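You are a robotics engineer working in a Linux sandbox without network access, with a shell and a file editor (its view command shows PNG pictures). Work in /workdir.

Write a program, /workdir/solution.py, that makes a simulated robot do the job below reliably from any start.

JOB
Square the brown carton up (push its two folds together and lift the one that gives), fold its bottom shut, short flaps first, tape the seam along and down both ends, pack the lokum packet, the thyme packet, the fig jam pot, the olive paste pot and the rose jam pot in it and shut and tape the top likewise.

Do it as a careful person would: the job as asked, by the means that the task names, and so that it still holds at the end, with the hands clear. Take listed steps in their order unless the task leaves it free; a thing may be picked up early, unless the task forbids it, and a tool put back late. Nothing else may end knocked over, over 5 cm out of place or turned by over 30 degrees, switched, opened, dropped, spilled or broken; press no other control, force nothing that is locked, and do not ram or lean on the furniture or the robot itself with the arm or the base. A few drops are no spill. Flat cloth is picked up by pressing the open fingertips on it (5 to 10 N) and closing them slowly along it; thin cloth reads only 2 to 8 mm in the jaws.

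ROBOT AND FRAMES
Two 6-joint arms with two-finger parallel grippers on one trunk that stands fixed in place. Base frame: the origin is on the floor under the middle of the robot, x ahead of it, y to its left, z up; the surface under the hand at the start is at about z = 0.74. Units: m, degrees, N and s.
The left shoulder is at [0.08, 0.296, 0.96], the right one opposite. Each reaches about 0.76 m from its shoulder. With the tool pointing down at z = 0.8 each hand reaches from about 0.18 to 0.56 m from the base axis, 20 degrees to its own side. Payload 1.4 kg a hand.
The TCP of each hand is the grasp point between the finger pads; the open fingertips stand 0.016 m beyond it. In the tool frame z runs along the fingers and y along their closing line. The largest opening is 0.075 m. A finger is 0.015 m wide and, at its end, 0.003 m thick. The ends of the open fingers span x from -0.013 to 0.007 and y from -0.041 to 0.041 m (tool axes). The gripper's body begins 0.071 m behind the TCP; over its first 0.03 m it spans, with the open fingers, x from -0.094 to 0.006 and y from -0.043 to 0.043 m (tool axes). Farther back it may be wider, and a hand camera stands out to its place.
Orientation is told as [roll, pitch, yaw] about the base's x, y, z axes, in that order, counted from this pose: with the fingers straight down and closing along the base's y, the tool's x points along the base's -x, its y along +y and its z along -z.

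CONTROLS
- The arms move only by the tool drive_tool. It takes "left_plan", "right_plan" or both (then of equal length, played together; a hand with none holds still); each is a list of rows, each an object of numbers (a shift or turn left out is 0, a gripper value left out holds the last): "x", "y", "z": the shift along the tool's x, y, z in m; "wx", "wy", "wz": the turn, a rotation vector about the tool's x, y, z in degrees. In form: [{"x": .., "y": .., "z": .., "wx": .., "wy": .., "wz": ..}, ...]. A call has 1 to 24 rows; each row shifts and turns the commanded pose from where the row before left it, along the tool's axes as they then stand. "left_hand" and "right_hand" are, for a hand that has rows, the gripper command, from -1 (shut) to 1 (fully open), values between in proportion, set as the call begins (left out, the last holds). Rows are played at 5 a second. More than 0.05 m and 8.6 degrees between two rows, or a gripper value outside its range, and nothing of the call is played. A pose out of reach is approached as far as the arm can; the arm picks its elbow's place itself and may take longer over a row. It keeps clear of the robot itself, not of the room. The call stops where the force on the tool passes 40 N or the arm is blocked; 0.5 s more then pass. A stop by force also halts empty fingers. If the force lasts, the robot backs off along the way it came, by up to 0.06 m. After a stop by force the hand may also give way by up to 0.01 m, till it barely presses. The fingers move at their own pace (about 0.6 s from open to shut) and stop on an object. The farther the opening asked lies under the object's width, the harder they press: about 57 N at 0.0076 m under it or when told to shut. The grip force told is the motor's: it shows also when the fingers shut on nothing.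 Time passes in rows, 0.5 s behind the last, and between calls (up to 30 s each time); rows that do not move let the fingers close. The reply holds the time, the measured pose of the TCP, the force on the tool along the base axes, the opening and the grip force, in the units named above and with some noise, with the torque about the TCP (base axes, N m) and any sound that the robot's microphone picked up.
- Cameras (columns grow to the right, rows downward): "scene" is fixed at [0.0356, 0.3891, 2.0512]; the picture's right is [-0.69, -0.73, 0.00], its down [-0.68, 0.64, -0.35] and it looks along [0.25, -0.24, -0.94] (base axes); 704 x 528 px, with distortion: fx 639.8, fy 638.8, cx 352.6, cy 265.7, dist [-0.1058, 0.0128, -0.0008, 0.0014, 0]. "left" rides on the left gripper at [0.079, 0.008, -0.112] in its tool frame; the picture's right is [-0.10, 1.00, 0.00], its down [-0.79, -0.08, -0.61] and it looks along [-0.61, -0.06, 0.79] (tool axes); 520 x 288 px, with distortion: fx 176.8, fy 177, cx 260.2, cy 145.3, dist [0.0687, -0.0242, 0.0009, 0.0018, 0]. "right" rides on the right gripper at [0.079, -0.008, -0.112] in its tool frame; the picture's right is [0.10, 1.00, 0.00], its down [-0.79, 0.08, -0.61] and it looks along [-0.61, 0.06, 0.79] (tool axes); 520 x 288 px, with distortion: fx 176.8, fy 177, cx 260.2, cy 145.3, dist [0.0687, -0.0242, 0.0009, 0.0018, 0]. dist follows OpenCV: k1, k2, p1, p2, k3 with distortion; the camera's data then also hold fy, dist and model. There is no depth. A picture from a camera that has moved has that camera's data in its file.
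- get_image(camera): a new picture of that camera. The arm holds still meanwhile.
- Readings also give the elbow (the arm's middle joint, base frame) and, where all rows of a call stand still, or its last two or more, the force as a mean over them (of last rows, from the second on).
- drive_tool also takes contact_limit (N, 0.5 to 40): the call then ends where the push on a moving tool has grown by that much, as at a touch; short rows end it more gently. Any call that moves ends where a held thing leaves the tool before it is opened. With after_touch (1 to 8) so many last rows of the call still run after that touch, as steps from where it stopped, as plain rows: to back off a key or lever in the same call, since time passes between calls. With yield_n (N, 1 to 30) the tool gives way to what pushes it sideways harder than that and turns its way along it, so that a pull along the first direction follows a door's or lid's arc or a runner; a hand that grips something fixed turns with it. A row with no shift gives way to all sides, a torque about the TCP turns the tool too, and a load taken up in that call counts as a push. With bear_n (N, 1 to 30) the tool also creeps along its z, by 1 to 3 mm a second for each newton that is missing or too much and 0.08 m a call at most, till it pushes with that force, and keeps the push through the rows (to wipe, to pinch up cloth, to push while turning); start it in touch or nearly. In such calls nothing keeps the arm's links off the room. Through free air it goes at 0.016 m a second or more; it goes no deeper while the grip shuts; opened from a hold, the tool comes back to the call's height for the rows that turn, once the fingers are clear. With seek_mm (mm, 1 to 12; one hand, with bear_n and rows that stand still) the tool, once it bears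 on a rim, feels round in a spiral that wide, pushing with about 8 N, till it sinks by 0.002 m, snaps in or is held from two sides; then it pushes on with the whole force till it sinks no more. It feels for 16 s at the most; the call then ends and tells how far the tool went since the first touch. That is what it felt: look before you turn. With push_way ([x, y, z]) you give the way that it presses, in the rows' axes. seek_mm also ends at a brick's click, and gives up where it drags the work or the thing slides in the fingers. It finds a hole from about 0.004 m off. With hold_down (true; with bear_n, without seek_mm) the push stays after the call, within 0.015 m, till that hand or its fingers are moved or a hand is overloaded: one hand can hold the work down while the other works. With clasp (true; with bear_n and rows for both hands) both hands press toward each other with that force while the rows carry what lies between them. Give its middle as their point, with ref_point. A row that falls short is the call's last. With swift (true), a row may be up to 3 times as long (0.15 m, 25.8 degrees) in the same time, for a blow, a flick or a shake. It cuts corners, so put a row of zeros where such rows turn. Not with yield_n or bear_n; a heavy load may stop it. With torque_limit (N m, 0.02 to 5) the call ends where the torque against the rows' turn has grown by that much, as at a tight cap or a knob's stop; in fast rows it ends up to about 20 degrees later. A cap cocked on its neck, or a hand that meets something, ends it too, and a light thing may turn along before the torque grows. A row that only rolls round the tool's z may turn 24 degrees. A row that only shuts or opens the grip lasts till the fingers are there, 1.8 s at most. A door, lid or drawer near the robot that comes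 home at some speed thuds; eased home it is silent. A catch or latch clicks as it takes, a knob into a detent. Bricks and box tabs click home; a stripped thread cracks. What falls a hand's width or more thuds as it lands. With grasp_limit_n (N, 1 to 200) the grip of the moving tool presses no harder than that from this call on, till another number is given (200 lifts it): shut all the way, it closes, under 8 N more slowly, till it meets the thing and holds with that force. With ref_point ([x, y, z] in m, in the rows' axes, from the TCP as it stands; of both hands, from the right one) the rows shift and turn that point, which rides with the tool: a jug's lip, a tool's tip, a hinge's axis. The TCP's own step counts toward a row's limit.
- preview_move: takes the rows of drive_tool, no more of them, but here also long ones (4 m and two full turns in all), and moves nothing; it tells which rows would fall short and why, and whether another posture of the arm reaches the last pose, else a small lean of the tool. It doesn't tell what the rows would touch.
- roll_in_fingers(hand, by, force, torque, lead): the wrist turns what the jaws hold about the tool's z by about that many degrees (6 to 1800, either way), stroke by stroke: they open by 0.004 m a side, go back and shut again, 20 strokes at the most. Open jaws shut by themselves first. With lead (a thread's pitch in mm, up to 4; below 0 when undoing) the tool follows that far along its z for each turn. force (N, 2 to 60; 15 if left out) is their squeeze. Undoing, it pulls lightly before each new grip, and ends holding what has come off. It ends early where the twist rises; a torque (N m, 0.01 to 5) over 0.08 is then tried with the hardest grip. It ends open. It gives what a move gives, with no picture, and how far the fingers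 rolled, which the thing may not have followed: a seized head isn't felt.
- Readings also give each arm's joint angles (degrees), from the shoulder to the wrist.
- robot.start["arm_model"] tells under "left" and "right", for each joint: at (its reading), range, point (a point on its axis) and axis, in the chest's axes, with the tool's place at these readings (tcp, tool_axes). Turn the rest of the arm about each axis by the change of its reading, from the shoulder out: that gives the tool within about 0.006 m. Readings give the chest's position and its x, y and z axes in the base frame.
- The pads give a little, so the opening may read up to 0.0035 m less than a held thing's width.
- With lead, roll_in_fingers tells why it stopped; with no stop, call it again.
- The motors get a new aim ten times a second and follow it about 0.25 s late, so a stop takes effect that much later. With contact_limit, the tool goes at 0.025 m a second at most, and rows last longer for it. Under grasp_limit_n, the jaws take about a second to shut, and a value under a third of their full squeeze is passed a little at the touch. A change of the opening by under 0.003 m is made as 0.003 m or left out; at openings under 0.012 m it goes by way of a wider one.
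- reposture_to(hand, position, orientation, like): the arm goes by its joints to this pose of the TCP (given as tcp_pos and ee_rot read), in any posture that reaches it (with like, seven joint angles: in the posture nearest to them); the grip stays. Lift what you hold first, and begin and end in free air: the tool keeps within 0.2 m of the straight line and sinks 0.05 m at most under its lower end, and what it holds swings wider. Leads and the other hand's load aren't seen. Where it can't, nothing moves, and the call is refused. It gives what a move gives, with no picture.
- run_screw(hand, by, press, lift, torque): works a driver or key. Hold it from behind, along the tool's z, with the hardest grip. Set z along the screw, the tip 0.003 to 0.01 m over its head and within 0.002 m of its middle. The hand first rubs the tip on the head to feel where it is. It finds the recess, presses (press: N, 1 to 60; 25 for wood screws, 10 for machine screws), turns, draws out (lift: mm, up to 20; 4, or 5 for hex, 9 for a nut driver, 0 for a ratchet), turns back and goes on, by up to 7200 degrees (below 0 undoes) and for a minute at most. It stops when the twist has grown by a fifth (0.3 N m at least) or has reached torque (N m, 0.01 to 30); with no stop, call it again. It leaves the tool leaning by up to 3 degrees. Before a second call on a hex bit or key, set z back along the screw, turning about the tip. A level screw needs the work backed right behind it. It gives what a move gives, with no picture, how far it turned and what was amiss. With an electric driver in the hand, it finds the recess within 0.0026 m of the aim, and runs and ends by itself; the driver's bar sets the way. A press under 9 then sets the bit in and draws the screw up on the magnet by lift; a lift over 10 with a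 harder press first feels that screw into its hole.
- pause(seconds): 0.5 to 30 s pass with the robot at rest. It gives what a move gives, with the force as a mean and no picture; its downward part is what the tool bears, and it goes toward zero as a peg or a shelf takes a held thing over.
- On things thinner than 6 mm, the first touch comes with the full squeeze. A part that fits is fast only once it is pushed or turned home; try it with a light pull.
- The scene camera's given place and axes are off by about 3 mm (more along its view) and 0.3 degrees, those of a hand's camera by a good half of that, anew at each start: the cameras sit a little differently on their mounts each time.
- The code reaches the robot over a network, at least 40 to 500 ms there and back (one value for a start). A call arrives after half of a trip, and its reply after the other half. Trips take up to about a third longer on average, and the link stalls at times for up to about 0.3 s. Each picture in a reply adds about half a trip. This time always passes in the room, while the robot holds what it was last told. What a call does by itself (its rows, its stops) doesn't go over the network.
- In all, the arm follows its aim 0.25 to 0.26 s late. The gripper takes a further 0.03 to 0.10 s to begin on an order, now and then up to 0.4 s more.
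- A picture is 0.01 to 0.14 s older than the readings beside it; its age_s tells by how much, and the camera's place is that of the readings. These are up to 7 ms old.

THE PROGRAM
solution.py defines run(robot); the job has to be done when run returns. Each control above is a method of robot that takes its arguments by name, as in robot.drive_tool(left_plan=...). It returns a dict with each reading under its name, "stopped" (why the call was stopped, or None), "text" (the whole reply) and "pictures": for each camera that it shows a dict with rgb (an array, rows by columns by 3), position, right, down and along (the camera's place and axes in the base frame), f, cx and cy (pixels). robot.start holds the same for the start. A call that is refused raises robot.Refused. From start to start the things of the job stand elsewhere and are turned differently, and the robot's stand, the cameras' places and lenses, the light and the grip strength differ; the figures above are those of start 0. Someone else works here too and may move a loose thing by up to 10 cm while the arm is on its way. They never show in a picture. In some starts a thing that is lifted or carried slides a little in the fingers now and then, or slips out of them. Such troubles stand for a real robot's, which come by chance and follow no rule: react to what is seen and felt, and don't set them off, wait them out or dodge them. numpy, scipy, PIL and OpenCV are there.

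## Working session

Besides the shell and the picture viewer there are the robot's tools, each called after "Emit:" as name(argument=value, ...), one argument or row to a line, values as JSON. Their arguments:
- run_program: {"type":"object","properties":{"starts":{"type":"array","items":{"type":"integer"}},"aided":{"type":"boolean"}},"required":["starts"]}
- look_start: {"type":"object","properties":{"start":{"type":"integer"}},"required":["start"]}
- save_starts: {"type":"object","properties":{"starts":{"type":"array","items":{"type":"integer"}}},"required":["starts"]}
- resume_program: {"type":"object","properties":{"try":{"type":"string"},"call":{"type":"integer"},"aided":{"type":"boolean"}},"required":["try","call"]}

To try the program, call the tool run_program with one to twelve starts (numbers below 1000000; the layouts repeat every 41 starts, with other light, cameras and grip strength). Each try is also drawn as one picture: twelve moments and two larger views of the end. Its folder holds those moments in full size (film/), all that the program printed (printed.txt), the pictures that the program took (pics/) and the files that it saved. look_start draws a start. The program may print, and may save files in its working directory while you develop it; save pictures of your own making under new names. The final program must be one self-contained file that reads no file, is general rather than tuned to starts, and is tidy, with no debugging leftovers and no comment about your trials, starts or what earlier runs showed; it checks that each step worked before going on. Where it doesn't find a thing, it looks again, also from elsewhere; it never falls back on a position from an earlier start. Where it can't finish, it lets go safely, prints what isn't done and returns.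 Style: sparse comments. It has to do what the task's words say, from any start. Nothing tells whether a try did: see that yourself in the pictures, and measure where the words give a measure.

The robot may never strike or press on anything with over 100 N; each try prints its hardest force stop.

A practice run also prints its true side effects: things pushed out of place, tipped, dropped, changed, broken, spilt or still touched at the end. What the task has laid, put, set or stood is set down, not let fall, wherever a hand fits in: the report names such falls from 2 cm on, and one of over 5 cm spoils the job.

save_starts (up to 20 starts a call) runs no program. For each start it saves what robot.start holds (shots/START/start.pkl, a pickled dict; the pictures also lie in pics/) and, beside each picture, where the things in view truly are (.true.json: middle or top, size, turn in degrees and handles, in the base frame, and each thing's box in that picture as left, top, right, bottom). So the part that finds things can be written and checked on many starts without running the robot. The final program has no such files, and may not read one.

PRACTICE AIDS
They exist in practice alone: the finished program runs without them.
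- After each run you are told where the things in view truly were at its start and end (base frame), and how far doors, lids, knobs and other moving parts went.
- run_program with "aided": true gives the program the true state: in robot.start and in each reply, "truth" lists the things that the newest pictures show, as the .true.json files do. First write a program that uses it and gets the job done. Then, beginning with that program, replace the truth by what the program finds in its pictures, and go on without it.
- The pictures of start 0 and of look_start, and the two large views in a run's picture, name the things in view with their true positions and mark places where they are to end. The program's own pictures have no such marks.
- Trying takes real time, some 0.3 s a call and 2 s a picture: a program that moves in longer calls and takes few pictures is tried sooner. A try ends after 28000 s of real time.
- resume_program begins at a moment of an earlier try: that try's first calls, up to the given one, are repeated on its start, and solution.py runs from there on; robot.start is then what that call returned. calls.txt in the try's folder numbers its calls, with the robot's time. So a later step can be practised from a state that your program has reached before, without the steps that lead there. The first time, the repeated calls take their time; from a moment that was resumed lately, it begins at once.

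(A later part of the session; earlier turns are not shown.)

```bash
cd /workdir && sed -n 265,395p steps.py
```

```text
    def fold_bottom_shorts(self):
        """One hand holds the carton by its front flap while the other folds."""
        if self.carton.flaps['far'] < 60:
            goal = self.carton.place + self.fold_spot - self.carton.but(angle=90, keep='front').place
            self.shift(goal, 10)
            self.lead('left', self.take_flap('left', [SIDE_GRIPS['left']]), goal)
            self.see()
            self.fold_short('right')
        if self.carton.flaps['near'] < 60:
            self.take_flap('right', [SIDE_GRIPS['right']])
            self.leave_flap('left')
            self.fold_short('left')
            self.leave_flap('right')

    def fold_longs(self):
        self.shift(self.tape_spots[self.carton.stance])
        for _ in range(3):
            if self.carton.flaps['back'] < 42:
                self.park('left')
                self.fold_back_flap()
        if self.carton.flaps['back'] < 42:
            raise Trouble('the back long flap does not stay folded')
        self.bend_long('front', 82, 43, 12)

    def take_gun(self):
        """Turns the lying gun so that the hand can take it the way that it tapes, and lifts it."""
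        def aims(_):
            pose = lying_gun(self.places['tape gun']) @ TAPING_GRIP
            return [pose + 0.07 * Z, pose]

        def handy(place):
            poses = [lying_gun(place) @ grip + z * Z for grip in (TAPING_GRIP, gun_grip(-0.08, 25, -1)) for z in (0, 0.07)]
            return min(map(self.right.room, poses)) > 12

        for _ in range(3):
            if min(map(self.right.room, aims(0))) < 5:
                goal = next(filter(handy, self.spots('tape gun', range(-30, 91, 10))), None)
                if goal is None:
                    raise Trouble('there is no room to turn the tape gun')
                self.slide_gun(goal)
            self.travel('right', aims(0)[0], 0.06)
            self.locate('tape gun', 'right')
            if min(map(self.right.room, aims(0))) < 5 or aims(0)[0].gap(self.right.aim.pose)[0] > 0.02:
                continue
            self.reach('right', aims(0)[0])
            self.reach('right', aims(0)[1], speed=0.08)
            if 0.018 < self.rig.jaws('right', 0, 200) < 0.027:
                self.right.load = (4.5, TAPING_GRIP.inv() @ V(0.02, -0.005, 0))
                return self.lift('right', 'tape gun', placed(TAPING_GRIP.inv(), GUN_BALLS), 0.1)
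            self.rig.jaws('right', 0.06)
            self.move('right', aims(0)[0])
        raise Trouble('the tape gun is not to be taken')

    def hold_flaps(self):
        """Presses both long flaps down with the open left hand."""
        def press(angle, force):
            point = V(0, 0.05, self.carton.rim + CARD + 0.031 * cosd(angle) / sind(angle))
            return Aim(self.carton.frame @ tip_at(point, leaning(-90, 35)), -force * Z)

        self.approach('left', [0], lambda _: [press(45, 0).pose + 0.03 * Z], 0.075, lambda: self.see('scene', 'left'))
        self.move('left', press(45, 0), press(55, 2), press(70, 8), press(88, 14), speed=0.06, wait=1)
        loose, self.carton = self.carton, self.carton.but(front=89, back=89, near=90, far=90)
        self.see('scene', 'left')
        self.or_else = [loose]

    def run_tape(self):
        """Up the far wall, along the seam and down the near wall, where the blade cuts."""
        def roll(y, z, lean, ahead=0, down=0, tilt=0):
            return Aim(gun_at(frame, y, z, lean, tilt) @ TAPING_GRIP, frame.R @ V(0, ahead, -down), TAPING_GRIP.inv() @ ROLLER)

        def roller():
            return frame.inv() @ self.right.pose @ TAPING_GRIP.inv() @ ROLLER

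        def hold(force, up=0, out=0):
            return Aim(frame @ tip_at(V(out, -0.025, top + up), leaning(-150, 52)), force * frame.R @ V(0, 0.2, -1))

        frame, top = self.carton.frame, self.carton.rim + CARD
        level = top + 0.007
        self.travel('right', roll(-0.14, level + 0.02, -5))
        self.move('right', roll(-0.14, level + 0.02, -5), roll(-0.14, level - 0.07, -8), speed=0.08)
        self.move('right', roll(-0.118, level - 0.07, -8), roll(-0.118, level - 0.07, -8, 5), speed=0.04, wait=1)
        wall = roller()[1]
        self.note('gun wall', level - top, wall)
        self.follow(right=[roll(wall, level - depth, -6, 5) for depth in (0.06, 0.042, 0.03, 0.025)])
        wall = roller()[1]
        self.move('right', roll(wall, level - 0.025, -6), roll(wall - 0.004, level - 0.02, -5), roll(wall - 0.002, level + 0.004, -5),
                  roll(wall + 0.021, level + 0.004, -5), speed=0.04)
        self.follow(right=[roll(wall + 0.021, level, -5, 0, 0.01), roll(wall + 0.021, level, -5, 0, 5.5),
                           roll(wall + 0.04, level, 5, 0, 6), roll(wall + 0.06, level + 0.002, 15, 0, 6)])
        self.note('gun top')
        pose = self.left.aim.pose
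        self.move('left', pose, pose + frame.R @ V(0, 0.02, 0.022))
        self.move('left', frame @ tip_at(V(0.12, 0.07, top + 0.06), leaning(-120, 55)), grip={'left': 0})
        for y, lean in ((-0.02, 28), (0.02, 42), (0.055, 55), (0.08, 62)):
            self.follow(0.05, 1.5, right=[roll(y, roller()[2], lean, 0, 6)])
        self.move('left', hold(0, 0.04, 0.06), hold(0, 0.025, 0.015), hold(0, 0.008))
        self.move('left', hold(0), hold(14), speed=0.05)
        self.note('gun end')
        level = roller()[2]
        for y in np.arange(0.086, 0.14, 0.008):
            self.follow(drag=1.5, right=[roll(y, level, 65, 0, 4.8)])
            if roller()[2] < level - 0.012:
                break
        y, tilt = wall + 0.232, np.interp(frame.p[0], (0.39, 0.42), (10, 4))
        for depth in np.arange(0.024, 0.06, 0.006):
            self.follow(drag=2.5, right=[roll(y + 0.005, level - depth, 66, tilt=tilt)])
            if roller()[2] < level - 0.025:
                break
        self.follow(drag=1.5, right=[roll(y, level - 0.03, 66, -2.5, tilt=tilt), roll(y, level - 0.032, 66, -5.5, tilt=tilt)])
        y = roller()[1]
        self.follow(drag=2.5, right=[roll(y, level - depth, 71 - 180 * depth, -6, tilt=tilt + 60 * depth) for depth in (0.042, 0.054, 0.066)])
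        self.note('gun down')
        self.follow(right=[roll(roller()[1], level - 0.066, lean, -4, tilt=tilt + 4) for lean in (48, 33)])
        y = roller()[1]
        self.move('left', hold(9))
        self.move('right', roll(y, level - 0.06, 50, -2, tilt=tilt + 1), roll(y + 0.006, level - 0.055, 55, tilt=tilt), speed=0.05)
        self.move('left', hold(0), hold(0, 0.025, 0.015), hold(0, 0.04, 0.05))
        self.park('left')
        self.move('right', roll(y + 0.025, level - 0.045, 50, tilt=tilt), roll(y + 0.03, level + 0.02, 45), speed=0.08)

    def check_tape(self):
        """Whether the tape lies along the seam and down both ends."""
        shares = {'top': tape_share(self.views('scene'), *tape_points(self.carton, 'top'))}
        for part, hand in (('top', 'left'), ('near', 'left'), ('far', 'right')):
            points, normal = tape_points(self.carton, part)
            for attempt in range(3):
                if shares.get(part) is None:
                    self.watch(hand, points, 0.26, self.eyes.place(hand, self.arms[hand].joints).p if attempt else None, normal)
                    shares[part] = tape_share(self.views(hand), points, normal)
        self.note('tape', shares)
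        return all(share is None or share > 0.8 for share in shares.values())
```

```bash
cd /workdir && cat work.py
```

```text
from room import *

# ---------------------------------------------------------------- moving about and looking round

NOTHING = np.zeros((0, 4))
BENCH = np.array(list(product((0.3, 0.41, 0.52), (-0.22, -0.08, 0.06), (TABLE, TABLE + 0.15))))


def pose_of(aim):
    return aim.pose if isinstance(aim, Aim) else aim


def across(v, way):
    return v - way * (way @ v) / (way @ way + 1e-9)


def lookouts(hand, mount):
    """Postures to look from, with their cameras' places and axes."""
    rng, found = np.random.default_rng(1), []
    while len(found) < 2500:
        R = leaning(rng.uniform(-180, 180), rng.uniform(0, 75)) @ rz(rng.uniform(-180, 180))
        pose = Pose(rng.uniform((0.2, -0.2, 0.8), (0.62, 0.65, 1.1)) * V(1, SIDE[hand], 1), R)
        q, room = solve(hand, pose)
        if room > 12 and q[2] > 45:
            found.append((q, (pose @ mount).p, (pose @ mount).R))
    return [np.array(column) for column in zip(*found)]


def in_sight(places, frames, points):
    """The share of the points that each hand camera shows past its own fingers."""
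    x, y, z = np.einsum('cpi,cij->jcp', points - places[:, None], frames)
    return ((z > 0.08) & (abs(x) < 1.25 * z) & (y > -0.72 * z) & (y < np.where(abs(x) < 0.55 * z, -0.1, 0.65) * z)).mean(1)


class Worker:
    def __init__(self, robot):
        self.robot, self.rig = robot, Rig(robot)
        self.arms, self.left, self.right = self.rig.arms, self.rig.left, self.rig.right
        self.eyes = Eyes(self.rig)
        self.lookouts = {hand: lookouts(hand, self.eyes.mounts[hand]) for hand in SIDE}
        self.held = {hand: NOTHING for hand in SIDE}
        self.things = {'table': [TOP], 'unknown': [(Pose((0.6, 0, TABLE)), V(0.46, 0.9, 0.07)), (Pose((0.83, -0.15, TABLE)), V(0.3, 0.5, 0.3))]}
        self.places, self.taken, self.bias, self.led = {}, {}, dict.fromkeys(SIDE, 0), {}
        self.carton, self.or_else = None, []

    def move(self, hand, *aims, **options):
        self.bias[hand] = 0
        self.led.pop(hand, None)
        return self.rig.move(**{hand: list(aims)}, **options)

    def space(self, hand=None, skip=(), more=(), passing=()):
        """What the hand has to keep clear of, the other arm on its way included; without a hand, the room alone."""
        boxes = [*TRUNK, *more] + [box for name, boxes in self.things.items() if name not in skip for box in boxes]
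        boxes += [(on_table(*place), BULK[name]) for name, place in self.places.items() if name not in skip]
        if self.carton and 'carton' not in skip:
            boxes += self.carton.plates()
        others = [np.vstack([self.balls(other, pose_of(aim)) for aim in [self.arms[other].aim, *passing]])
                  for other in SIDE if hand not in (other, None)]
        return Space(boxes, *others)

    def balls(self, hand, pose, width=None):
        arm = self.arms[hand]
        return arm_balls(arm, arm.solve(pose), np.vstack([hand_balls(arm.width if width is None else width), self.held[hand]]))

    def margin(self, hand, aims, width, space):
        """The least of the degrees to the joints' limits and the millimetres to the room, fingertips aside."""
        arm, poses = self.arms[hand], [pose_of(aim) for aim in aims]
        room = min(arm.room(pose) for pose in poses)
        if room < 0:
            return room - 100
        return min(room, min(1000 * np.delete(space.clearance(self.balls(hand, pose, width)), FINGERTIPS).min() + 4 for pose in poses))

    def choose(self, hand, options, aims, width=0, space=None, cost=lambda option: 0, ample=14):
        """The option whose aims the arm reaches best, or None."""
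        space, best = space or self.space(skip=['carton']), (-np.inf, None, None)
        for option in sorted(options, key=cost):
            if ample - cost(option) <= best[0]:
                break
            margin = self.margin(hand, aims(option), width, space)
            best = max(best, (min(margin, ample) - cost(option), margin, option), key=lambda entry: entry[0])
        return best[2] if best[1] >= 0 else None

    def travel(self, hand, goal, width=None, skip=(), margin=0.02):
        arm = self.arms[hand]
        balls = np.vstack([hand_balls(max(arm.width, width or 0)), self.held[hand]])
        grip = {} if width is None else {hand: width}
        for _ in range(3):
            if arm.astray:
                self.rig.anchor(hand)
            way = find_way(arm, arm.solve(arm.aim.pose), arm.solve(pose_of(goal)), self.space(hand, skip), balls, margin)
            if self.move(hand, *map(arm.forward, way), joints=True, speed=0.22, spin=40, grip=grip):
                return
        raise Trouble(f'the {hand} arm is stopped on its way')

    def approach(self, hand, options, aims, width, look, **how):
        """Goes to the first aim of the best option and looks; anew if the thing has been moved meanwhile."""
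        for _ in range(4):
            option = self.choose(hand, options, aims, width, **how)
            if option is None:
                raise Trouble(f'the {hand} hand cannot get there')
            start = pose_of(aims(option)[0])
            self.travel(hand, start, width)
            look()
            if start.gap(pose_of(aims(option)[0]))[0] < 0.02:
                return option
        raise Trouble('the thing does not stay in its place')

    def reach(self, hand, pose, within=0.0015, speed=0.06):
        """Gets the fingertips to a pose in free air exactly."""
        self.move(hand, pose, speed=speed, wait=1)
        for _ in range(3):
            if np.linalg.norm(self.arms[hand].tip - pose @ TIP) > within:
                self.rig.settle(hand)

    def follow(self, speed=0.04, drag=0, **ways):
        """Takes the hands through their aims against a drag, and takes out the error across each aim's force."""
        for aims in zip(*ways.values()):
            aims, sent = dict(zip(ways, aims)), {}
            for hand, aim in aims.items():
                step = across(aim.pose @ aim.at - self.led.get(hand, self.arms[hand].aim.pose) @ aim.at, aim.force)
                sent[hand] = Aim(aim.pose + self.bias[hand], aim.force + drag * step / max(np.linalg.norm(step), 0.005), aim.at)
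            self.rig.move(**sent, speed=speed, spin=25)
            for hand, aim in aims.items():
                miss = across(aim.pose @ aim.at - self.arms[hand].pose @ aim.at, aim.force)
                self.led[hand], self.bias[hand] = aim.pose, np.clip(self.bias[hand] + 0.6 * miss, -0.015, 0.015)

    def sweep(self, pushes, angles, force, most, braces={}):
        """Takes each hand through its aims push(angle, force), adding the force that it lacks to keep up. A brace holds the carton in place."""
        def capped(f):
            return f * min(1, most / (np.linalg.norm(f) + 1e-9))

        extra = dict.fromkeys(SIDE, 0)
        for angle in angles:
            aims = {hand: push(angle, force(angle)) for hand, push in pushes.items()}
            for _ in range(3):
                added = {hand: capped(aim.force + extra[hand]) - aim.force for hand, aim in aims.items()}
                counter = -sum(aim.force for aim in aims.values()) * V(0.5, 0.5, 0)
                added.update({hand: capped(counter + extra[hand]) for hand in braces})
                every = {**aims, **braces}
                self.rig.move(**{hand: Aim(aim.pose, aim.force + added[hand]) for hand, aim in every.items()}, speed=0.07)
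                extra = {hand: added[hand] + 0.8 * self.arms[hand].lack() for hand in aims}
                extra.update({hand: added[hand] - counter + 0.8 * self.arms[hand].lack(V(1, 1, 0)) * V(1, 1, 0) for hand in braces})
                self.note('sweep', angle, every)
                lag = sum(np.linalg.norm((aim.pose @ TIP - self.arms[hand].tip) * V(1, 1, hand in aims)) for hand, aim in every.items())
                if lag < 0.007 * len(every):
                    break
            if lag > 0.012 + 0.006 * len(every):
                return False
        return True

    @lru_cache(1)
    def slide_way(self, start, goal, half, skip):
        """Places to slide a thing through, clear of the others."""
        space = self.space(skip=('table', 'carton', *skip))
        outline = box_balls(Pose((0, 0, 0.01)), V(*half[:2], 0.001), 0.012)
        start, goal = V(*start), V(*goal[:2], start[2] + wrap(goal[2] - start[2]))
        ways = []
        for dx, dy, share in product((0, -0.03, 0.03, -0.06, 0.06), (0, -0.03, 0.03, -0.06, 0.06), (0.5, 0.15, 0.85)):
            middle = start + (goal - start) * V(0.5, 0.5, share) + V(dx, dy, 0)
            way = np.vstack([np.linspace(start, middle, 4), np.linspace(middle, goal, 4)[1:]])
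            gaps = [space.clearance(placed(on_table(*place), outline)).min() for place in way]
            ways.append((np.minimum(gaps, 0.01).sum() - 0.05 * np.hypot(dx, dy) - 0.002 * abs(share - 0.5), way))
        return max(ways, key=lambda entry: entry[0])[1]

    def watch(self, hand, points, distance=0.33, unlike=None, facing=Z):
        """Takes the hand to where its camera shows the points and the arm doesn't hide them from above."""
        arm, space = self.arms[hand], self.space(hand)
        joints, places, frames = self.lookouts[hand]
        ways = points.mean(0) - places
        far = np.linalg.norm(ways, axis=1)
        score = (in_sight(places, frames, points) - 3 * abs(far - distance) + 1.5 * np.minimum(-ways @ facing / far, 0.6)
                 - 0.002 * np.abs(joints - arm.joints).max(1) + 1.5 * np.minimum(SIDE[hand] * -ways[:, 1], 0.1))
        if unlike is not None:
            score += 3 * np.minimum(np.linalg.norm(places - unlike, axis=1), 0.2)
        best = (-np.inf, None)
        for k in np.argsort(-score):
            if score[k] < best[0]:
                break
            balls = arm_balls(arm, joints[k], hand_balls(0))
            if space.clearance(balls).min() > 0.05:
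                best = max(best, (score[k] - self.hidden(balls, points), k))
        self.travel(hand, arm.forward(joints[best[1]]), 0)

    def views(self, *cameras):
        return [self.eyes.view(camera) for camera in cameras or ('scene', 'left', 'right')]

    def hidden(self, balls, points):
        """The share of the points that the balls hide from the scene camera."""
        rays = (points - self.eyes.scene.p) / np.linalg.norm(points - self.eyes.scene.p, axis=1, keepdims=True)
        return (np.linalg.norm(np.cross((balls[:, :3] - self.eyes.scene.p)[:, None], rays), axis=2) < balls[:, 3:] + 0.015).any(0).mean()

    def park(self, hand):
        """Takes the hand aside, where the arm hides the work least."""
        swings = SIDE[hand] * V(55, 75, 95, 115)
        poses = [Pose(self.arms[hand].foot + rz(swing) @ V(0.3, 0, 0.04), leaning(swing, 15)) for swing in swings]
        costs = [self.hidden(self.balls(hand, pose, 0), BENCH) for pose in poses] + 0.003 * abs(swings)
        self.travel(hand, poses[np.argmin(costs)], None if hand in self.taken else 0, margin=0.03)

    def tour(self, hand, marks, count=12):
        """Views of the marks from postures as unlike as can be."""
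        arm, space = self.arms[hand], self.space(hand)
        joints, places, frames = self.lookouts[hand]
        share = [in_sight(places, frames, points) for points in marks]
        good = np.argsort(np.maximum(np.linalg.norm(places - marks[0].mean(0), axis=1), 0.55) - np.minimum(share[0], 0.5), kind='stable')[:400]
        good = [k for k in good if space.clearance(arm_balls(arm, joints[k], hand_balls(0))).min() > 0.05]
        chosen, apart = [], np.full(len(good), 200.0)
        for _ in range(count):
            chosen.append(good[np.argmax(apart * (1 + share[0][good] + share[1][good]))])
            apart = np.minimum(apart, np.linalg.norm((joints[good] - joints[chosen[-1]]) * V(1, 1, 1, 1, 1, 0.6), axis=1))
        views = []
        while chosen:
            chosen.sort(key=lambda k: -np.abs(joints[k] - arm.joints).max())
            self.travel(hand, arm.forward(joints[chosen.pop()]), 0, margin=0.035)
            views += self.views(hand)
        self.park(hand)
        return views

    def survey(self):
        """Finds the arms' errors. Gives the views that this took."""
        for hand in SIDE:
            self.park(hand)
        views = self.views()
        self.eyes.learn_wood(views)
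        leaflet = find_leaflet(views[:1], find_front(views[:1]))
        if leaflet is not None:
            self.things['unknown'][1:] = leaflet_boxes(leaflet)
        board = on_table(*(V(0.66, -0.15, 0) if leaflet is None else leaflet))
        marks = [board @ np.array([[x, y, 1.8 * x] for x in (0.02, 0.11) for y in (-0.15, 0, 0.15)]),
                 board @ np.array([[x, y, 0] for x in (-0.3, -0.12) for y in (-0.15, 0.15)])]
        for hand in SIDE:
            views += self.tour(hand, marks)
        self.eyes.learn_wood(views)
        matches = match_features(views)
        self.eyes.calibrate(views, matches, (0.1, 0.07, 0.05, 0.03, 0.02, 0.015, 0.01, 0.007))
        self.eyes.calibrate(views, matches, (0.012, 0.009, 0.006, 0.005, 0.004, 0.004), find_flat(views))
        for arm in self.arms.values():
            arm.rebase()
        return views

    def seek(self, what, hand, finder, middle, views=None):
        """What the finder makes of the views; where that is nothing, of wider ones from other places."""
        views = views or self.views('scene', hand)
        for radius in (0.1, 0.14, 0.18, None):
            found = finder(views)
            if found is not None:
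                return found
            if radius is None:
                raise Trouble(f'the {what} is not to be seen')
            self.watch(hand, ring(V(*middle[:2], TABLE), radius, 0.03), 0.25 + radius, self.eyes.place(hand, self.arms[hand].joints).p)
            views = self.views('scene', hand)

    def locate(self, name, hand, views=None, middle=None, radius=0.14):
        middle = self.places[name] if middle is None else middle
        self.places[name] = self.seek(name, hand, lambda views: find_thing(views, name, near(middle, radius)), middle, views)

    def see(self, *cameras, loose=()):
        """Finds the carton anew, from where the hands are."""
        found = find_carton(self.views(*cameras), [self.carton, *self.or_else], loose)
        if found is None:
            raise Trouble('the carton is not as expected')
        self.carton, self.or_else = found, []
```

```bash
cd /workdir && cat table.py
```

```text
from work import *

# ---------------------------------------------------------------- setting the table in order

ROLLER = V(0.142, -0.057, 0)
GUN_BALLS = np.array([[x, -0.023, 0, 0.019] for x in np.linspace(-0.14, -0.02, 6)]
                     + [[0.037 + 0.03 * cosd(a), 0.003 + 0.03 * sind(a), 0, 0.034] for a in range(0, 360, 60)]
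                     + [[0.13, -0.047, -0.012, 0.022], [0.13, -0.047, 0.012, 0.022], [0.1, -0.04, 0, 0.03]])
HOLD = V(-0.003, 0, 0.006)
FLAT, FLAT_SPOTS = (0.122, 0.172), list(product((0, -0.04, 0.04), (0, -0.05, 0.05)))


def gun_grip(along, lean, flip):
    """The tool in the gun's axes; with a flip of 1 its camera faces the roller."""
    return tip_at(V(along, -0.023, -0.018), axes(V(sind(lean), 0, -cosd(lean)), x=flip * X))


TAPING_GRIP = gun_grip(-0.045, 15, 1)


def back(pose, by):
    return pose @ Pose((0, 0, -by))


def carried(place, start, goal):
    """Where a place gets to on a thing that goes from start to goal."""
    return place_of(on_table(*goal) @ on_table(*start).inv() @ on_table(*place))


def good_grips(name, place):
    """The ways to take a good, as azimuth and lean."""
    azimuths = range(-180, 180, 15) if GOODS[name][2] else (place[2], place[2] + 180)
    radial = heading(place[:2] - V(0.06, 0.3))
    return [(azimuth, lean) for azimuth in azimuths if abs(wrap(azimuth - radial)) < 112 for lean in range(0, 36, 5)]


def good_grip(name, place, azimuth, lean):
    """Packets are taken beyond their middle, so that the hand stays clear of the carton's near wall."""
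    _, half, is_round = GOODS[name]
    point = standing_good(name, place).p + (half[2] - 0.011) * Z + 0.018 * (not is_round) * rz(azimuth)[:, 0]
    return tip_at(point, leaning(azimuth, lean), HOLD)


class Tidier(Worker):
    def look_round(self):
        views = self.survey()
        self.front = find_front(views)
        leaflet = self.seek('leaflet', 'right', lambda views: find_leaflet(views, self.front), V(self.front + 0.42, -0.15), views)
        self.things['unknown'][1:], self.things['leaflet'] = [], leaflet_boxes(leaflet)
        self.rear = leaflet[0] + (leaflet[1] + 0.08) * np.tan(np.radians(leaflet[2]))
        self.carton = flat_carton(self.seek('carton', 'right', find_flat, V(self.front + 0.2, -0.2), views))
        self.locate('tape gun', 'right', views, V(self.front + 0.25, -0.55), 0.27)
        self.locate('lokum packet', 'left', views, V(self.front + 0.28, 0.2), 0.36)
        self.watch('left', ring(V(*self.places['lokum packet'][:2], TABLE), 0.15, 0.03), 0.36)
        close = self.views('scene', 'left')
        self.locate('tray', 'left', views + close, self.places['lokum packet'], 0.12)
        for name in GOODS:
            self.locate(name, 'left', close, self.places['tray'], 0.13)
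        self.homes = dict(self.places)
        self.ground = chart(views + close, 'wood', 0)
        for place, half in [(self.carton.place, V(0.12, 0.17)), *((place, BULK[name]) for name, place in self.places.items())]:
            self.ground[(abs(on_table(*place).inv() @ GRID)[..., :2] < half[:2] + 0.012).all(-1)] = 1
        del self.things['unknown']
        self.plan_spots()

    def plan_spots(self):
        self.flat_spot = V(min(self.rear - 0.125, max(0.44, self.front + 0.155)), -0.09, 0)
        self.fold_spot = V(max(self.front + 0.09, 0.41), -0.12, 0)
        x = np.clip(self.rear - 0.13, 0.38, 0.422)
        y, *turns = (np.interp(x, (0.39, 0.422), ends) for ends in ((-0.065, -0.08), (47, 56), (37, 45)))
        self.tape_spots = {'open': V(x, y, turns[0]), 'sealed': V(x, y, turns[1])}
        self.turn_spot = V(x + 0.003, -0.11, np.interp(x, (0.39, 0.422), (62, 58)))
        x = np.clip(self.front + 0.105, 0.37, 0.43)
        y = 0.3 - np.sqrt(0.467 ** 2 - (x - 0.06) ** 2)
        self.pack_spot = V(x, y, heading(V(x - 0.06, y - 0.3)) + 90)

    def spots(self, name, turns, skip=(), more=()):
        """Places for a thing on the bare table, clear of the others and of the work on the carton; the nearest first."""
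        here, half = self.places[name], BULK[name]
        work = [(on_table(*self.flat_spot), V(0.135, 0.19, 0.1)), (on_table(*self.tape_spots['sealed']), V(0.09, 0.16, 0.1)),
                (on_table(*self.pack_spot), V(0.085, 0.115, 0.1))]
        others, work = self.space(skip=('table', name, *skip)), Space([*work, *more])
        footprint = box_balls(Pose((0, 0, 0.01)), V(*half[:2], 0.001), 0.012)
        shifts = np.arange(-0.3, 0.31, 0.02)
        for shift in sorted(product(shifts, shifts, turns), key=lambda d: np.hypot(d[0], d[1]) + 0.0006 * abs(d[2])):
            balls = placed(on_table(*here + shift), footprint)
            if lookup(self.ground, (balls[None, :, 1::-1] - GRID[0, 0, 1::-1]) / CELL).clip(-0.5, 0.5).mean() > 0.36:
                if work.clearance(balls).min() > -0.004 and others.clearance(balls).min() > 0.002:
                    yield here + shift

    def lift(self, hand, name, balls, height):
        pose = self.arms[hand].aim.pose
        self.taken[hand], self.held[hand] = (name, self.places.pop(name), pose), balls
        self.move(hand, pose + height * Z, speed=0.08)
        if self.arms[hand].width < 0.012:
            raise Slipped(f'the {name} has slipped out')

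    def put_down(self, hand):
        """Puts what the hand carries back where it took it."""
        arm, (name, place, pose) = self.arms[hand], self.taken[hand]
        self.travel(hand, pose + 0.08 * Z, skip=['tray'])
        self.move(hand, pose + 0.012 * Z, speed=0.1)
        self.move(hand, pose, speed=0.03)
        self.unload(hand)
        self.places[name] = place
        self.move(hand, pose - 0.002 * Z, speed=0.03)
        self.rig.jaws(hand, max(0.06, arm.width + 0.02))
        self.move(hand, pose + 0.07 * Z)

    def unload(self, hand):
        self.arms[hand].load, self.held[hand] = None, NOTHING
        return self.taken.pop(hand)[0]

    def slide(self, hand, name, goal, grips, grip, width, least, along=()):
        """Pinches a loose thing and slides it to a place, with the things along that stand on it."""
        def aims(option):
            way = self.slide_way(tuple(self.places[name]), tuple(goal), tuple(BULK[name]), (name, *along))
            poses = [on_table(*place) @ grip(*option) for place in way]
            return [poses[0] + 0.06 * Z, *poses, poses[-1] + 0.06 * Z]

        def look():
            before = self.places[name]
            self.locate(name, hand)
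            if name == 'tray':
                self.places[name][2] = before[2] + wrap(self.places[name][2] - before[2], 180)
            for other in along:
                self.places[other] = carried(self.places[other], before, self.places[name])

        for attempt in range(5):
            miss = self.places[name] - goal
            if np.hypot(*miss[:2]) < 0.018 and abs(wrap(miss[2])) < 7:
                return
            if attempt == 4:
                raise Trouble(f'the {name} does not get to its place')
            way = aims(self.approach(hand, grips(), aims, width, look, space=self.space(hand, (name, *along)), cost=lambda option: 0.1 * abs(option[1])))
            self.reach(hand, way[1] + 0.02 * Z)
            self.reach(hand, way[1], speed=0.04)
            start = self.places[name]
            if self.rig.jaws(hand, 0, 40) > least:
                hold = self.arms[hand].pose
                with suppress(Slipped):
                    self.follow(0.08, **{hand: [Aim(pose, 0.5 * Z) for pose in way[2:-1] + way[-2:-1]]})
                    self.move(hand, way[-2] + self.bias[hand] / 2)
                end = place_of(self.arms[hand].pose @ hold.inv() @ on_table(*start))
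                for other in (name, *along):
                    self.places[other] = carried(self.places[other], start, end)
            self.rig.jaws(hand, width)
            self.move(hand, self.arms[hand].aim.pose + 0.06 * Z, speed=0.1)
            look()

    def slide_gun(self, goal):
        grips = list(product((-0.05, -0.08, -0.11), (10, 25, 35, 45), (-1, 1)))
        self.slide('right', 'tape gun', goal, lambda: grips, lambda *way: Pose(0.029 * Z) @ gun_grip(*way), 0.06, 0.015)

    def slide_tray(self, goal):
        def grip(wall, lean, along, flip):
            return Pose(R=rz(wall)) @ tip_at(V(TRAY[wall % 180 // 90] - 0.002, along, 0.006), rx(lean) @ rz(90 * flip) @ DOWN)

        def grips():
            frame, goods = on_table(*self.places['tray']), Space([TOP] + [(on_table(*self.places[name]), BULK[name]) for name in inside])
            ways = [(wall, lean, along * (TRAY[1 - wall % 180 // 90] - 0.025), flip) for wall in range(0, 360, 90)
                    for lean in range(-45, 46, 15) for along in (0, -0.5, 0.5, -1, 1) for flip in (1, -1)]
            return [way for way in ways if np.delete(goods.clearance(placed(frame @ grip(*way), hand_balls(0.024))), FINGERTIPS).min() > -0.003
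                    and all(np.linalg.norm((frame @ grip(*way)).p[:2] - self.places[name][:2]) > 0.045 for name in inside)]

        inside = [name for name in GOODS if name in self.places]
        self.slide('left', 'tray', goal, grips, grip, 0.024, 0.0008, inside)

    def clear_tray(self):
        """Brings the goods within reach and the tray out of the way, also of the left camera when the carton is turned over."""
        def in_reach(place, most):
            goods = {name: carried(self.places[name], self.places['tray'], place) for name in GOODS}
            return all(any(self.left.room(good_grip(name, at, *way)) > 8 for way in good_grips(name, at) if way[1] == most - 10 * (not GOODS[name][2]))
                       for name, at in goods.items())

        camera = [(on_table(*spot) @ Pose((0.2, 0.085, 0)), V(0.035, 0.045, 0.1)) for spot in (self.turn_spot, self.tape_spots['open'])]
        for count in (2, 1, 0):
            for place in self.spots('tray', range(-90, 91, 15), GOODS, camera[:count]):
                if in_reach(place, 30):
                    return self.slide_tray(place)
        raise Trouble('there is no room for the tray')

    def drag(self, goal, height, spots, half):
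        """Drags the carton along, without turning it, with the open fingertips pressed on it."""
        def aims(option):
            x, y, roll, lean = option
            way = self.slide_way(tuple(self.carton.place), (*goal[:2], self.carton.place[2]), half, ())
            poses = [on_table(*place) @ tip_at(V(x, y, height), leaning(roll, lean)) for place in way]
            return [poses[0] + 0.07 * Z, *poses, poses[-1] + 0.05 * Z]

        options = [(*spot, roll, lean) for spot in spots for roll in range(0, 360, 30) for lean in (0, 15, 30)]
        for attempt in range(6):
            if np.hypot(*(self.carton.place - goal)[:2]) < 0.012 + 0.003 * attempt:
                return
            way = aims(self.approach('right', options, aims, 0.075, lambda: self.see('scene', 'right'),
                                     cost=lambda option: 100 * np.hypot(*option[:2]) + 0.15 * option[3]))
            self.move('right', way[1] + 0.012 * Z, speed=0.1)
            self.move('right', way[1], Aim(way[1], -8 * Z), speed=0.04, wait=1)
            touch = self.right.tip
            self.follow(0.07, 2.5, right=[Aim(pose, -8 * Z) for pose in way[2:-1] + way[-2:-1]])
            self.carton = self.carton.but(self.carton.place + (self.right.tip - touch) * V(1, 1, 0))
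            self.move('right', Aim(self.right.pose, -4 * Z), self.right.pose + 0.07 * Z, speed=0.1)
            self.see('scene', 'right')
        raise Trouble('the carton does not get to its place')

    def spin_flat(self, goal):
        """Slides and turns the flat carton under the fingertips of both hands."""
        def aims(hand, option):
            way = self.slide_way(tuple(self.carton.place), tuple(goal), FLAT, ())
            point = rz(-way[:, 2].mean()) @ V(0, 0.095 * SIDE[hand], 0.009)
            poses = [tip_at(on_table(*place) @ point, leaning(*option)) for place in way]
            return [poses[0] + 0.06 * Z, *poses, poses[-1] + 0.05 * Z]

        chosen = {}
        self.park('right')
        for hand in SIDE:
            options = list(product(-SIDE[hand] * np.arange(10, 91, 20), (10, 20, 30, 40)))
            space = self.space(hand, ['carton'], passing=aims('left', chosen['left']) if chosen else ())
            chosen[hand] = self.approach(hand, options, partial(aims, hand), 0, lambda: self.see('scene', hand), space=space,
                                         cost=lambda option: 0.2 * option[1] - 0.03 * abs(option[0]) + 3)
        ways = {hand: aims(hand, option) for hand, option in chosen.items()}
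        self.rig.move(**{hand: way[1] + 0.012 * Z for hand, way in ways.items()}, speed=0.1)
        self.rig.move(**{hand: [way[1], Aim(way[1], -6 * Z)] for hand, way in ways.items()}, speed=0.04, wait=1)
        self.follow(0.07, 2.5, **{hand: [Aim(pose, -6 * Z) for pose in way[2:-1] + way[-2:-1]] for hand, way in ways.items()})
        self.rig.move(**{hand: [Aim(arm.pose, -3 * Z), arm.pose + 0.06 * Z] for hand, arm in self.arms.items()}, speed=0.1)
        self.carton = self.carton.but(goal)
        self.see()

    def place_flat(self):
        """Brings the flat carton to its spot; one that lies askew is turned where there is room for that."""
        def worth(shift):
            gaps = [space.clearance(placed(on_table(*(self.flat_spot + shift)[:2], yaw), outline)).min() for yaw in np.linspace(yaws, 0, 7)]
            return min(*gaps, 0.008) - 0.1 * np.linalg.norm(shift)

        space, outline = self.space(skip=('table', 'carton')), box_balls(Pose((0, 0, 0.01)), V(*FLAT, 0.001), 0.012)
        for _ in range(8):
            yaws = wrap(self.carton.place[2])
            spot = self.flat_spot + max((V(x, y, 0) for x in np.arange(0, -0.11, -0.02) for y in (0, -0.02, -0.04)), key=worth)
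            if abs(yaws) < 7:
                self.park('left')
                return self.drag(self.flat_spot, 0.008, FLAT_SPOTS, FLAT)
            if np.hypot(*(self.carton.place - spot)[:2]) > 0.04:
                self.park('left')
                self.drag(spot, 0.008, FLAT_SPOTS, FLAT)
            self.spin_flat(V(*spot[:2], self.carton.place[2] - 50 * np.sign(yaws)) if abs(yaws) > 60 else self.flat_spot + V(0, 0, self.carton.place[2] - yaws))
        raise Trouble('the flat carton does not turn')
```

```bash
cd /workdir && cat core.py
```

```text
import re
from contextlib import suppress
from functools import lru_cache, partial
from itertools import product

import numpy as np
import cv2
from scipy import ndimage as ndi
from scipy.optimize import minimize
from scipy.spatial.transform import Rotation

X, Y, Z = np.eye(3)
TABLE = 0.74
SIDE = {'left': 1, 'right': -1}


class Trouble(Exception):
    pass


class Slipped(Trouble):
    pass


def V(*a):
    return np.array(a, float)


def unit(v):
    return np.asarray(v, float) / np.linalg.norm(v)


def sind(a):
    return np.sin(np.radians(a))


def cosd(a):
    return np.cos(np.radians(a))


def wrap(a, period=360):
    return (a + period / 2) % period - period / 2


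def heading(v):
    return np.degrees(np.arctan2(v[1], v[0]))


def turn(v):
    return cv2.Rodrigues(np.radians(np.asarray(v, float)))[0]


def turn_of(R):
    return Rotation.from_matrix(R).as_rotvec(degrees=True)


def rx(a):
    c, s = cosd(a), sind(a)
    return np.array([[1, 0, 0], [0, c, -s], [0, s, c]])


def ry(a):
    c, s = cosd(a), sind(a)
    return np.array([[c, 0, s], [0, 1, 0], [-s, 0, c]])


def rz(a):
    c, s = cosd(a), sind(a)
    return np.array([[c, -s, 0], [s, c, 0], [0, 0, 1]])


def axes(z, x=None, y=None):
    z = unit(z)
    if y is None:
        y = np.cross(z, x)
    y = unit(y - z * np.dot(y, z))
    return np.column_stack([np.cross(y, z), y, z])


class Pose:
    def __init__(self, p=(0, 0, 0), R=np.eye(3)):
        self.p, self.R = np.array(p, float), np.array(R, float)

    def __matmul__(self, other):
        if isinstance(other, Pose):
            return Pose(self.p + self.R @ other.p, self.R @ other.R)
        return np.asarray(other, float) @ self.R.T + self.p

    def __add__(self, shift):
        return Pose(self.p + shift, self.R)

    def __sub__(self, shift):
        return Pose(self.p - shift, self.R)

    @property
    def yaw(self):
        return heading(self.R[:, 0])

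    def inv(self):
        return Pose(-self.R.T @ self.p, self.R.T)

    def toward(self, other, t):
        return Pose(self.p + t * (other.p - self.p), self.R @ turn(t * turn_of(self.R.T @ other.R)))

    def gap(self, other):
        return np.linalg.norm(self.p - other.p), np.linalg.norm(turn_of(self.R.T @ other.R))


# ---------------------------------------------------------------- arms

DOWN = np.diag([-1.0, 1.0, -1.0])
TIP = V(-0.003, 0, 0.016)
WRIST_TO_TCP = V(0.044, 0, 0.1664)
UPPER, FORE = 0.264, V(0.245, 0, 0.06)
LOW, HIGH = V(-148, -88, 2, -88, 2, -118), V(173, 118, 175, 88, 178, 118)
STIFFNESS = V(80, 80, 80, 10, 10, 10)
FRICTION = V(0.35, 0.6, 0.45, 0.42, 0.5, 0.42)
WEIGHTS = V(14.4, 9.6, 4.6, 3.9, 7.8)
FLEX, PLAY, LAG = V(0, 0.045, 0.01, 0.27, 0.25, 0.27), V(0, 0, 0, 0.17, 0.13, 0.1), V(0.15, 0.05, 0, 0, 0.05, 0.04)
# Joint offsets, the base's tilt and shift, and the camera's turn and shift on its mount.
ARM_SPREAD = V(0.7, 1, 1, 4, 2, 2, 0.5, 0.5, 0.012, 0.008, 0.008, 0.17, 0.17, 0.17, 0.002, 0.002, 0.002)


def leaning(azimuth, lean):
    """The tool pointing down and, by the lean, toward the azimuth, with the camera underneath."""
    return rz(azimuth) @ ry(-lean) @ DOWN


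def tip_at(p, R, tip=TIP):
    return Pose(p - R @ tip, R)


def chain(hand, q):
    """The tool's pose, and each joint's point and axis."""
    s = SIDE[hand]
    A = rz(-s * q[0])
    base = V(0.06, 0.3 * s, 0.96)
    shoulder = base + 0.02 * A[:, 0]
    elbow = shoulder + A @ ry(q[1]) @ V(0, 0, UPPER)
    knuckle = elbow + A @ ry(q[1] + q[2] - 90) @ FORE
    B = A @ ry(q[1] + q[2] + q[3] - 180)
    wrist = knuckle - 0.074 * B[:, 2]
    R = B @ rx(s * (q[4] - 90)) @ rz(s * q[5]) @ DOWN
    points = np.array([base, shoulder, elbow, knuckle, wrist, wrist])
    spins = np.array([-s * Z, A[:, 1], A[:, 1], A[:, 1], s * B[:, 0], -s * R[:, 2]])
    return Pose(wrist + R @ WRIST_TO_TCP, R), points, spins


def forward(hand, q):
    return chain(hand, q)[0]


def solve(hand, pose):
    """The joint angles for a pose, and the degrees left to the nearest limit."""
    s = SIDE[hand]
    w = pose.p - pose.R @ WRIST_TO_TCP - V(0.06, 0.3 * s, 0.96)
    swing = heading(w)
    M = rz(-swing) @ pose.R @ DOWN
    pitch = np.degrees(np.arctan2(M[0, 2], M[2, 2]))
    lean = -np.degrees(np.arcsin(np.clip(M[1, 2], -1, 1)))
    roll = np.degrees(np.arctan2(M[1, 0], M[1, 1]))
    r = np.hypot(w[0], w[1]) - 0.02 + 0.074 * sind(pitch)
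    h = w[2] + 0.074 * cosd(pitch)
    d, fore = np.hypot(r, h), np.linalg.norm(FORE)

    def corner(a, b, c):
        return np.degrees(np.arccos(np.clip((a * a + b * b - c * c) / (2 * a * b), -1, 1)))

    elbow = 180 - corner(UPPER, fore, d) + heading(FORE[[0, 2]])
    shoulder = np.degrees(np.arctan2(r, h)) - corner(UPPER, d, fore)
    q = V(-s * swing, shoulder, elbow, wrap(pitch + 180 - shoulder - elbow), 90 + s * lean, s * roll)
    return q, min((q - LOW).min(), (HIGH - q).min(), (0.509 - d) * 500)


def torques(hand, q, force, at=TIP):
    pose, points, spins = chain(hand, q)
    return np.cross(spins, pose @ at - points) @ force


def own_weight(hand, q):
    pose, points, spins = chain(hand, q)
    centres = np.vstack([(points[1:4] + points[2:5]) / 2, points[4], pose @ V(-0.04, 0, -0.09)])
    levers = centres[:, None] - points
    return WEIGHTS @ (np.tri(5, 6, 1) * (spins[:, 1] * levers[..., 0] - spins[:, 0] * levers[..., 1]))


class Aim:
    """A true pose of the tool, with the force that its point `at` is to exert."""

    def __init__(self, pose, force=(0, 0, 0), at=TIP):
        self.pose, self.force, self.at = pose, np.array(force, float), at


class Arm:
    astray = False

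    def __init__(self, hand):
        self.hand = hand
        self.errors = np.zeros(len(ARM_SPREAD))
        self.foot = V(0.06, 0.3 * SIDE[hand], 0.96)
        self.base = Pose()
        self.q = self.load = None
        self.lag = np.zeros(6)
        self.aim = Aim(Pose())

    def calibrate(self, errors):
        self.errors = errors
        self.base = Pose(self.foot + errors[8:11], turn([*errors[6:8], 0])) @ Pose(-self.foot)

    def read(self, reply):
        rot = Rotation.from_euler('xyz', reply[self.hand + '_ee_rot'], degrees=True).as_matrix()
        self.said = Pose(reply[self.hand + '_tcp_pos'], rot @ DOWN)
        q = np.delete(np.array(reply[self.hand + '_joint angles'], float), 2)
        if self.q is not None:
            self.lag = np.clip(self.lag + q - self.q, -LAG, LAG)
        self.q = q
        self.width = reply[self.hand + '_gripper_width']
        self.felt = np.array(reply[self.hand + '_ft_force'])
        self.grips = self.width > 0.001 and reply[self.hand + '_grip_force'] > 3

    def solve(self, pose):
        return solve(self.hand, self.base.inv() @ pose)[0]

    def forward(self, q):
        return self.base @ forward(self.hand, q)

    def effort(self, q, aim):
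        """The joints' torques for the aim's force and for what the hand holds."""
        torque = torques(self.hand, q, aim.force, aim.at)
        return torque + torques(self.hand, q, self.load[0] * Z, self.load[1]) if self.load else torque

    def give(self, q, effort):
        """How far the links stand off the motors under load."""
        torque = own_weight(self.hand, q) - effort
        return FLEX * torque + PLAY * np.tanh(torque / 0.1)

    @property
    def joints(self):
        return self.q + self.errors[:6] - self.lag + self.give(self.q, self.effort(self.q, self.aim))

    @property
    def pose(self):
        return self.forward(self.joints)

    @property
    def tip(self):
        return self.pose @ TIP

    def rebase(self):
        """Takes the present pose as the aim."""
        self.aim = Aim(Pose())
        self.aim = Aim(self.pose)
        self.wanted = self.q.copy()

    def restart(self):
        self.rebase()
        self.sent, self.astray = self.said, False
        self.drag, self.trim = np.zeros((2, 6))

    def lack(self, along=1):
        """The force that the hand still lacks to be at its aim."""
        pose, points, spins = chain(self.hand, self.joints)
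        J = np.cross(spins, pose @ self.aim.at - points)
        miss = self.aim.pose @ self.aim.at - self.pose @ self.aim.at
        return np.linalg.solve(J.T @ (J / STIFFNESS[:, None]) + 3e-4 * np.eye(3), miss * along)

    def command(self, aim, wanted, drag):
        """The motors' pose for an aim: offsets, friction and give are allowed for."""
        true = self.solve(aim.pose)
        effort = self.effort(true, aim)
        q = true - self.errors[:6] - self.give(true, effort)
        drag = np.clip(drag + 2 * (q - wanted), -FRICTION, FRICTION)
        motors = np.clip(q + drag + self.trim + np.degrees(effort / STIFFNESS), LOW + 0.5, HIGH - 0.5)
        motors[2] = max(motors[2], 31)
        return forward(self.hand, motors), q, drag

    def room(self, pose):
        """Degrees left to the nearest limit."""
        q, room = solve(self.hand, self.base.inv() @ pose)
        q = q - self.errors[:6]
        return min(room + 3, (q - LOW).min(), (HIGH - q).min(), (q[2] - 31) / 2)


def row(a, b):
    step = a.inv() @ b
    return dict(zip(('x', 'y', 'z', 'wx', 'wy', 'wz'), map(float, np.r_[step.p, turn_of(step.R)])))


class Rig:
    def __init__(self, robot):
        self.robot = robot
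        self.arms = {hand: Arm(hand) for hand in SIDE}
        self.left, self.right = self.arms['left'], self.arms['right']
        self.take(robot.start)
        for arm in self.arms.values():
            arm.restart()

    def take(self, reply):
        self.reply = reply
        for arm in self.arms.values():
            arm.read(reply)

    def between(self, hand, a, b, t, joints):
        if joints:
            arm = self.arms[hand]
            pose = arm.forward((1 - t) * arm.solve(a.pose) + t * arm.solve(b.pose))
        else:
            pose = a.pose.toward(b.pose, t)
        return Aim(pose, a.force + t * (b.force - a.force), b.at if b.force.any() else a.at)

    def move(self, left=None, right=None, speed=0.15, spin=35, joints=False, wait=0, grip=None, **options):
        """Takes the hands through their aims, both in step. False if the robot stopped short."""
        ways = {hand: [a if isinstance(a, Aim) else Aim(a) for a in (way if isinstance(way, list) else [way])]
                for hand, way in (('left', left), ('right', right)) if way is not None}
        state = {hand: (self.arms[hand].aim, self.arms[hand].sent, self.arms[hand].wanted, self.arms[hand].drag)
                 for hand in ways}
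        steps = []
        for k in range(len(next(iter(ways.values())))):
            count = 1
            for hand, way in ways.items():
                shift, angle = state[hand][0].pose.gap(way[k].pose)
                push = np.linalg.norm(state[hand][0].force - way[k].force)
                count = max(count, int(np.ceil(max(5 * shift / speed, 5 * angle / spin, push / 3) - 1e-6)))
            for _ in range(12):
                now, part = state, []
                for i in range(1, count + 1):
                    new = {}
                    for hand, way in ways.items():
                        aim = self.between(hand, state[hand][0], way[k], i / count, joints)
                        new[hand] = (aim,) + self.arms[hand].command(aim, *now[hand][2:])
                    part.append(({hand: row(now[hand][1], new[hand][1]) for hand in ways}, new))
                    worst = max(max(now[hand][1].gap(new[hand][1]) / V(0.048, 8.4)) for hand in ways)
                    now = new
                    if worst > 1:
                        break
                else:
                    break
                count = int(count * 1.3) + 1
            else:
                raise Trouble('the arm has no way there')
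            steps += part
            state = now
        steps += [({hand: {'x': 0.0} for hand in ways}, state)] * wait
        size = int(np.ceil(len(steps) / np.ceil(len(steps) / 24)))
        for first in range(0, len(steps), size):
            part = steps[first:first + size]
            call = {hand + '_plan': [rows[hand] for rows, _ in part] for hand in ways}
            call.update({hand + '_hand': float(np.clip(width / 0.0375 - 1, -1, 1)) for hand, width in (grip or {}).items()})
            self.take(self.robot.drive_tool(**call, **options))
            if self.reply['stopped']:
                for hand in ways:
                    self.arms[hand].restart()
                if 'left the tool' in self.reply['stopped']:
                    raise Slipped('what the hand held has slipped out')
                return False
            short = re.findall(r'(left|right) hand out of reach\D*(\d+).*?short by ([\d.]+) m and ([\d.]+)', self.reply['text'])
            for hand in ways:
                arm = self.arms[hand]
                for _, played in part[:int(short[0][1])] if short else part:
                    before = arm.sent
                    arm.aim, arm.sent, arm.wanted, arm.drag = played[hand]
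                for name, _, shift, angle in short:
                    if name == hand:
                        length, turned = arm.sent.gap(before)
                        arm.sent = arm.sent.toward(before, min(1, (float(shift) + 0.003 * float(angle)) / (length + 0.003 * turned + 1e-9)))
                        arm.astray = True
            if short:
                return False
        return True

    def anchor(self, hand):
        """In free air: makes the motors' aim known again after a row fell short."""
        arm = self.arms[hand]
        pose = arm.said
        rot = Rotation.from_matrix(pose.R @ DOWN).as_euler('xyz', degrees=True)
        try:
            self.take(self.robot.reposture_to(hand=hand, position=pose.p.tolist(), orientation=rot.tolist(),
                                              like=np.insert(arm.q, 2, 0).tolist()))
        except self.robot.Refused:
            return
        arm.restart()
        arm.sent = pose

    def jaws(self, hand, width, force=None):
        options = {} if force is None else {'grasp_limit_n': force}
        self.move(**{hand: self.arms[hand].aim}, wait=3 if force is None else 6, grip={hand: width}, **options)
        return self.arms[hand].width

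    def settle(self, *hands):
        """In free air: takes out what is left of the joints' error."""
        for hand in hands:
            arm = self.arms[hand]
            error = arm.wanted - arm.q
            far = np.abs(error) > 0.15
            same = np.sign(error) == np.sign(arm.drag)
            arm.trim = np.clip(arm.trim + np.where(far & same, error, 0.5 * error * far), -1.5, 1.5)
            arm.drag = np.where(far, np.sign(error) * FRICTION, arm.drag)
        self.move(**{hand: self.arms[hand].aim for hand in hands}, wait=1)
```

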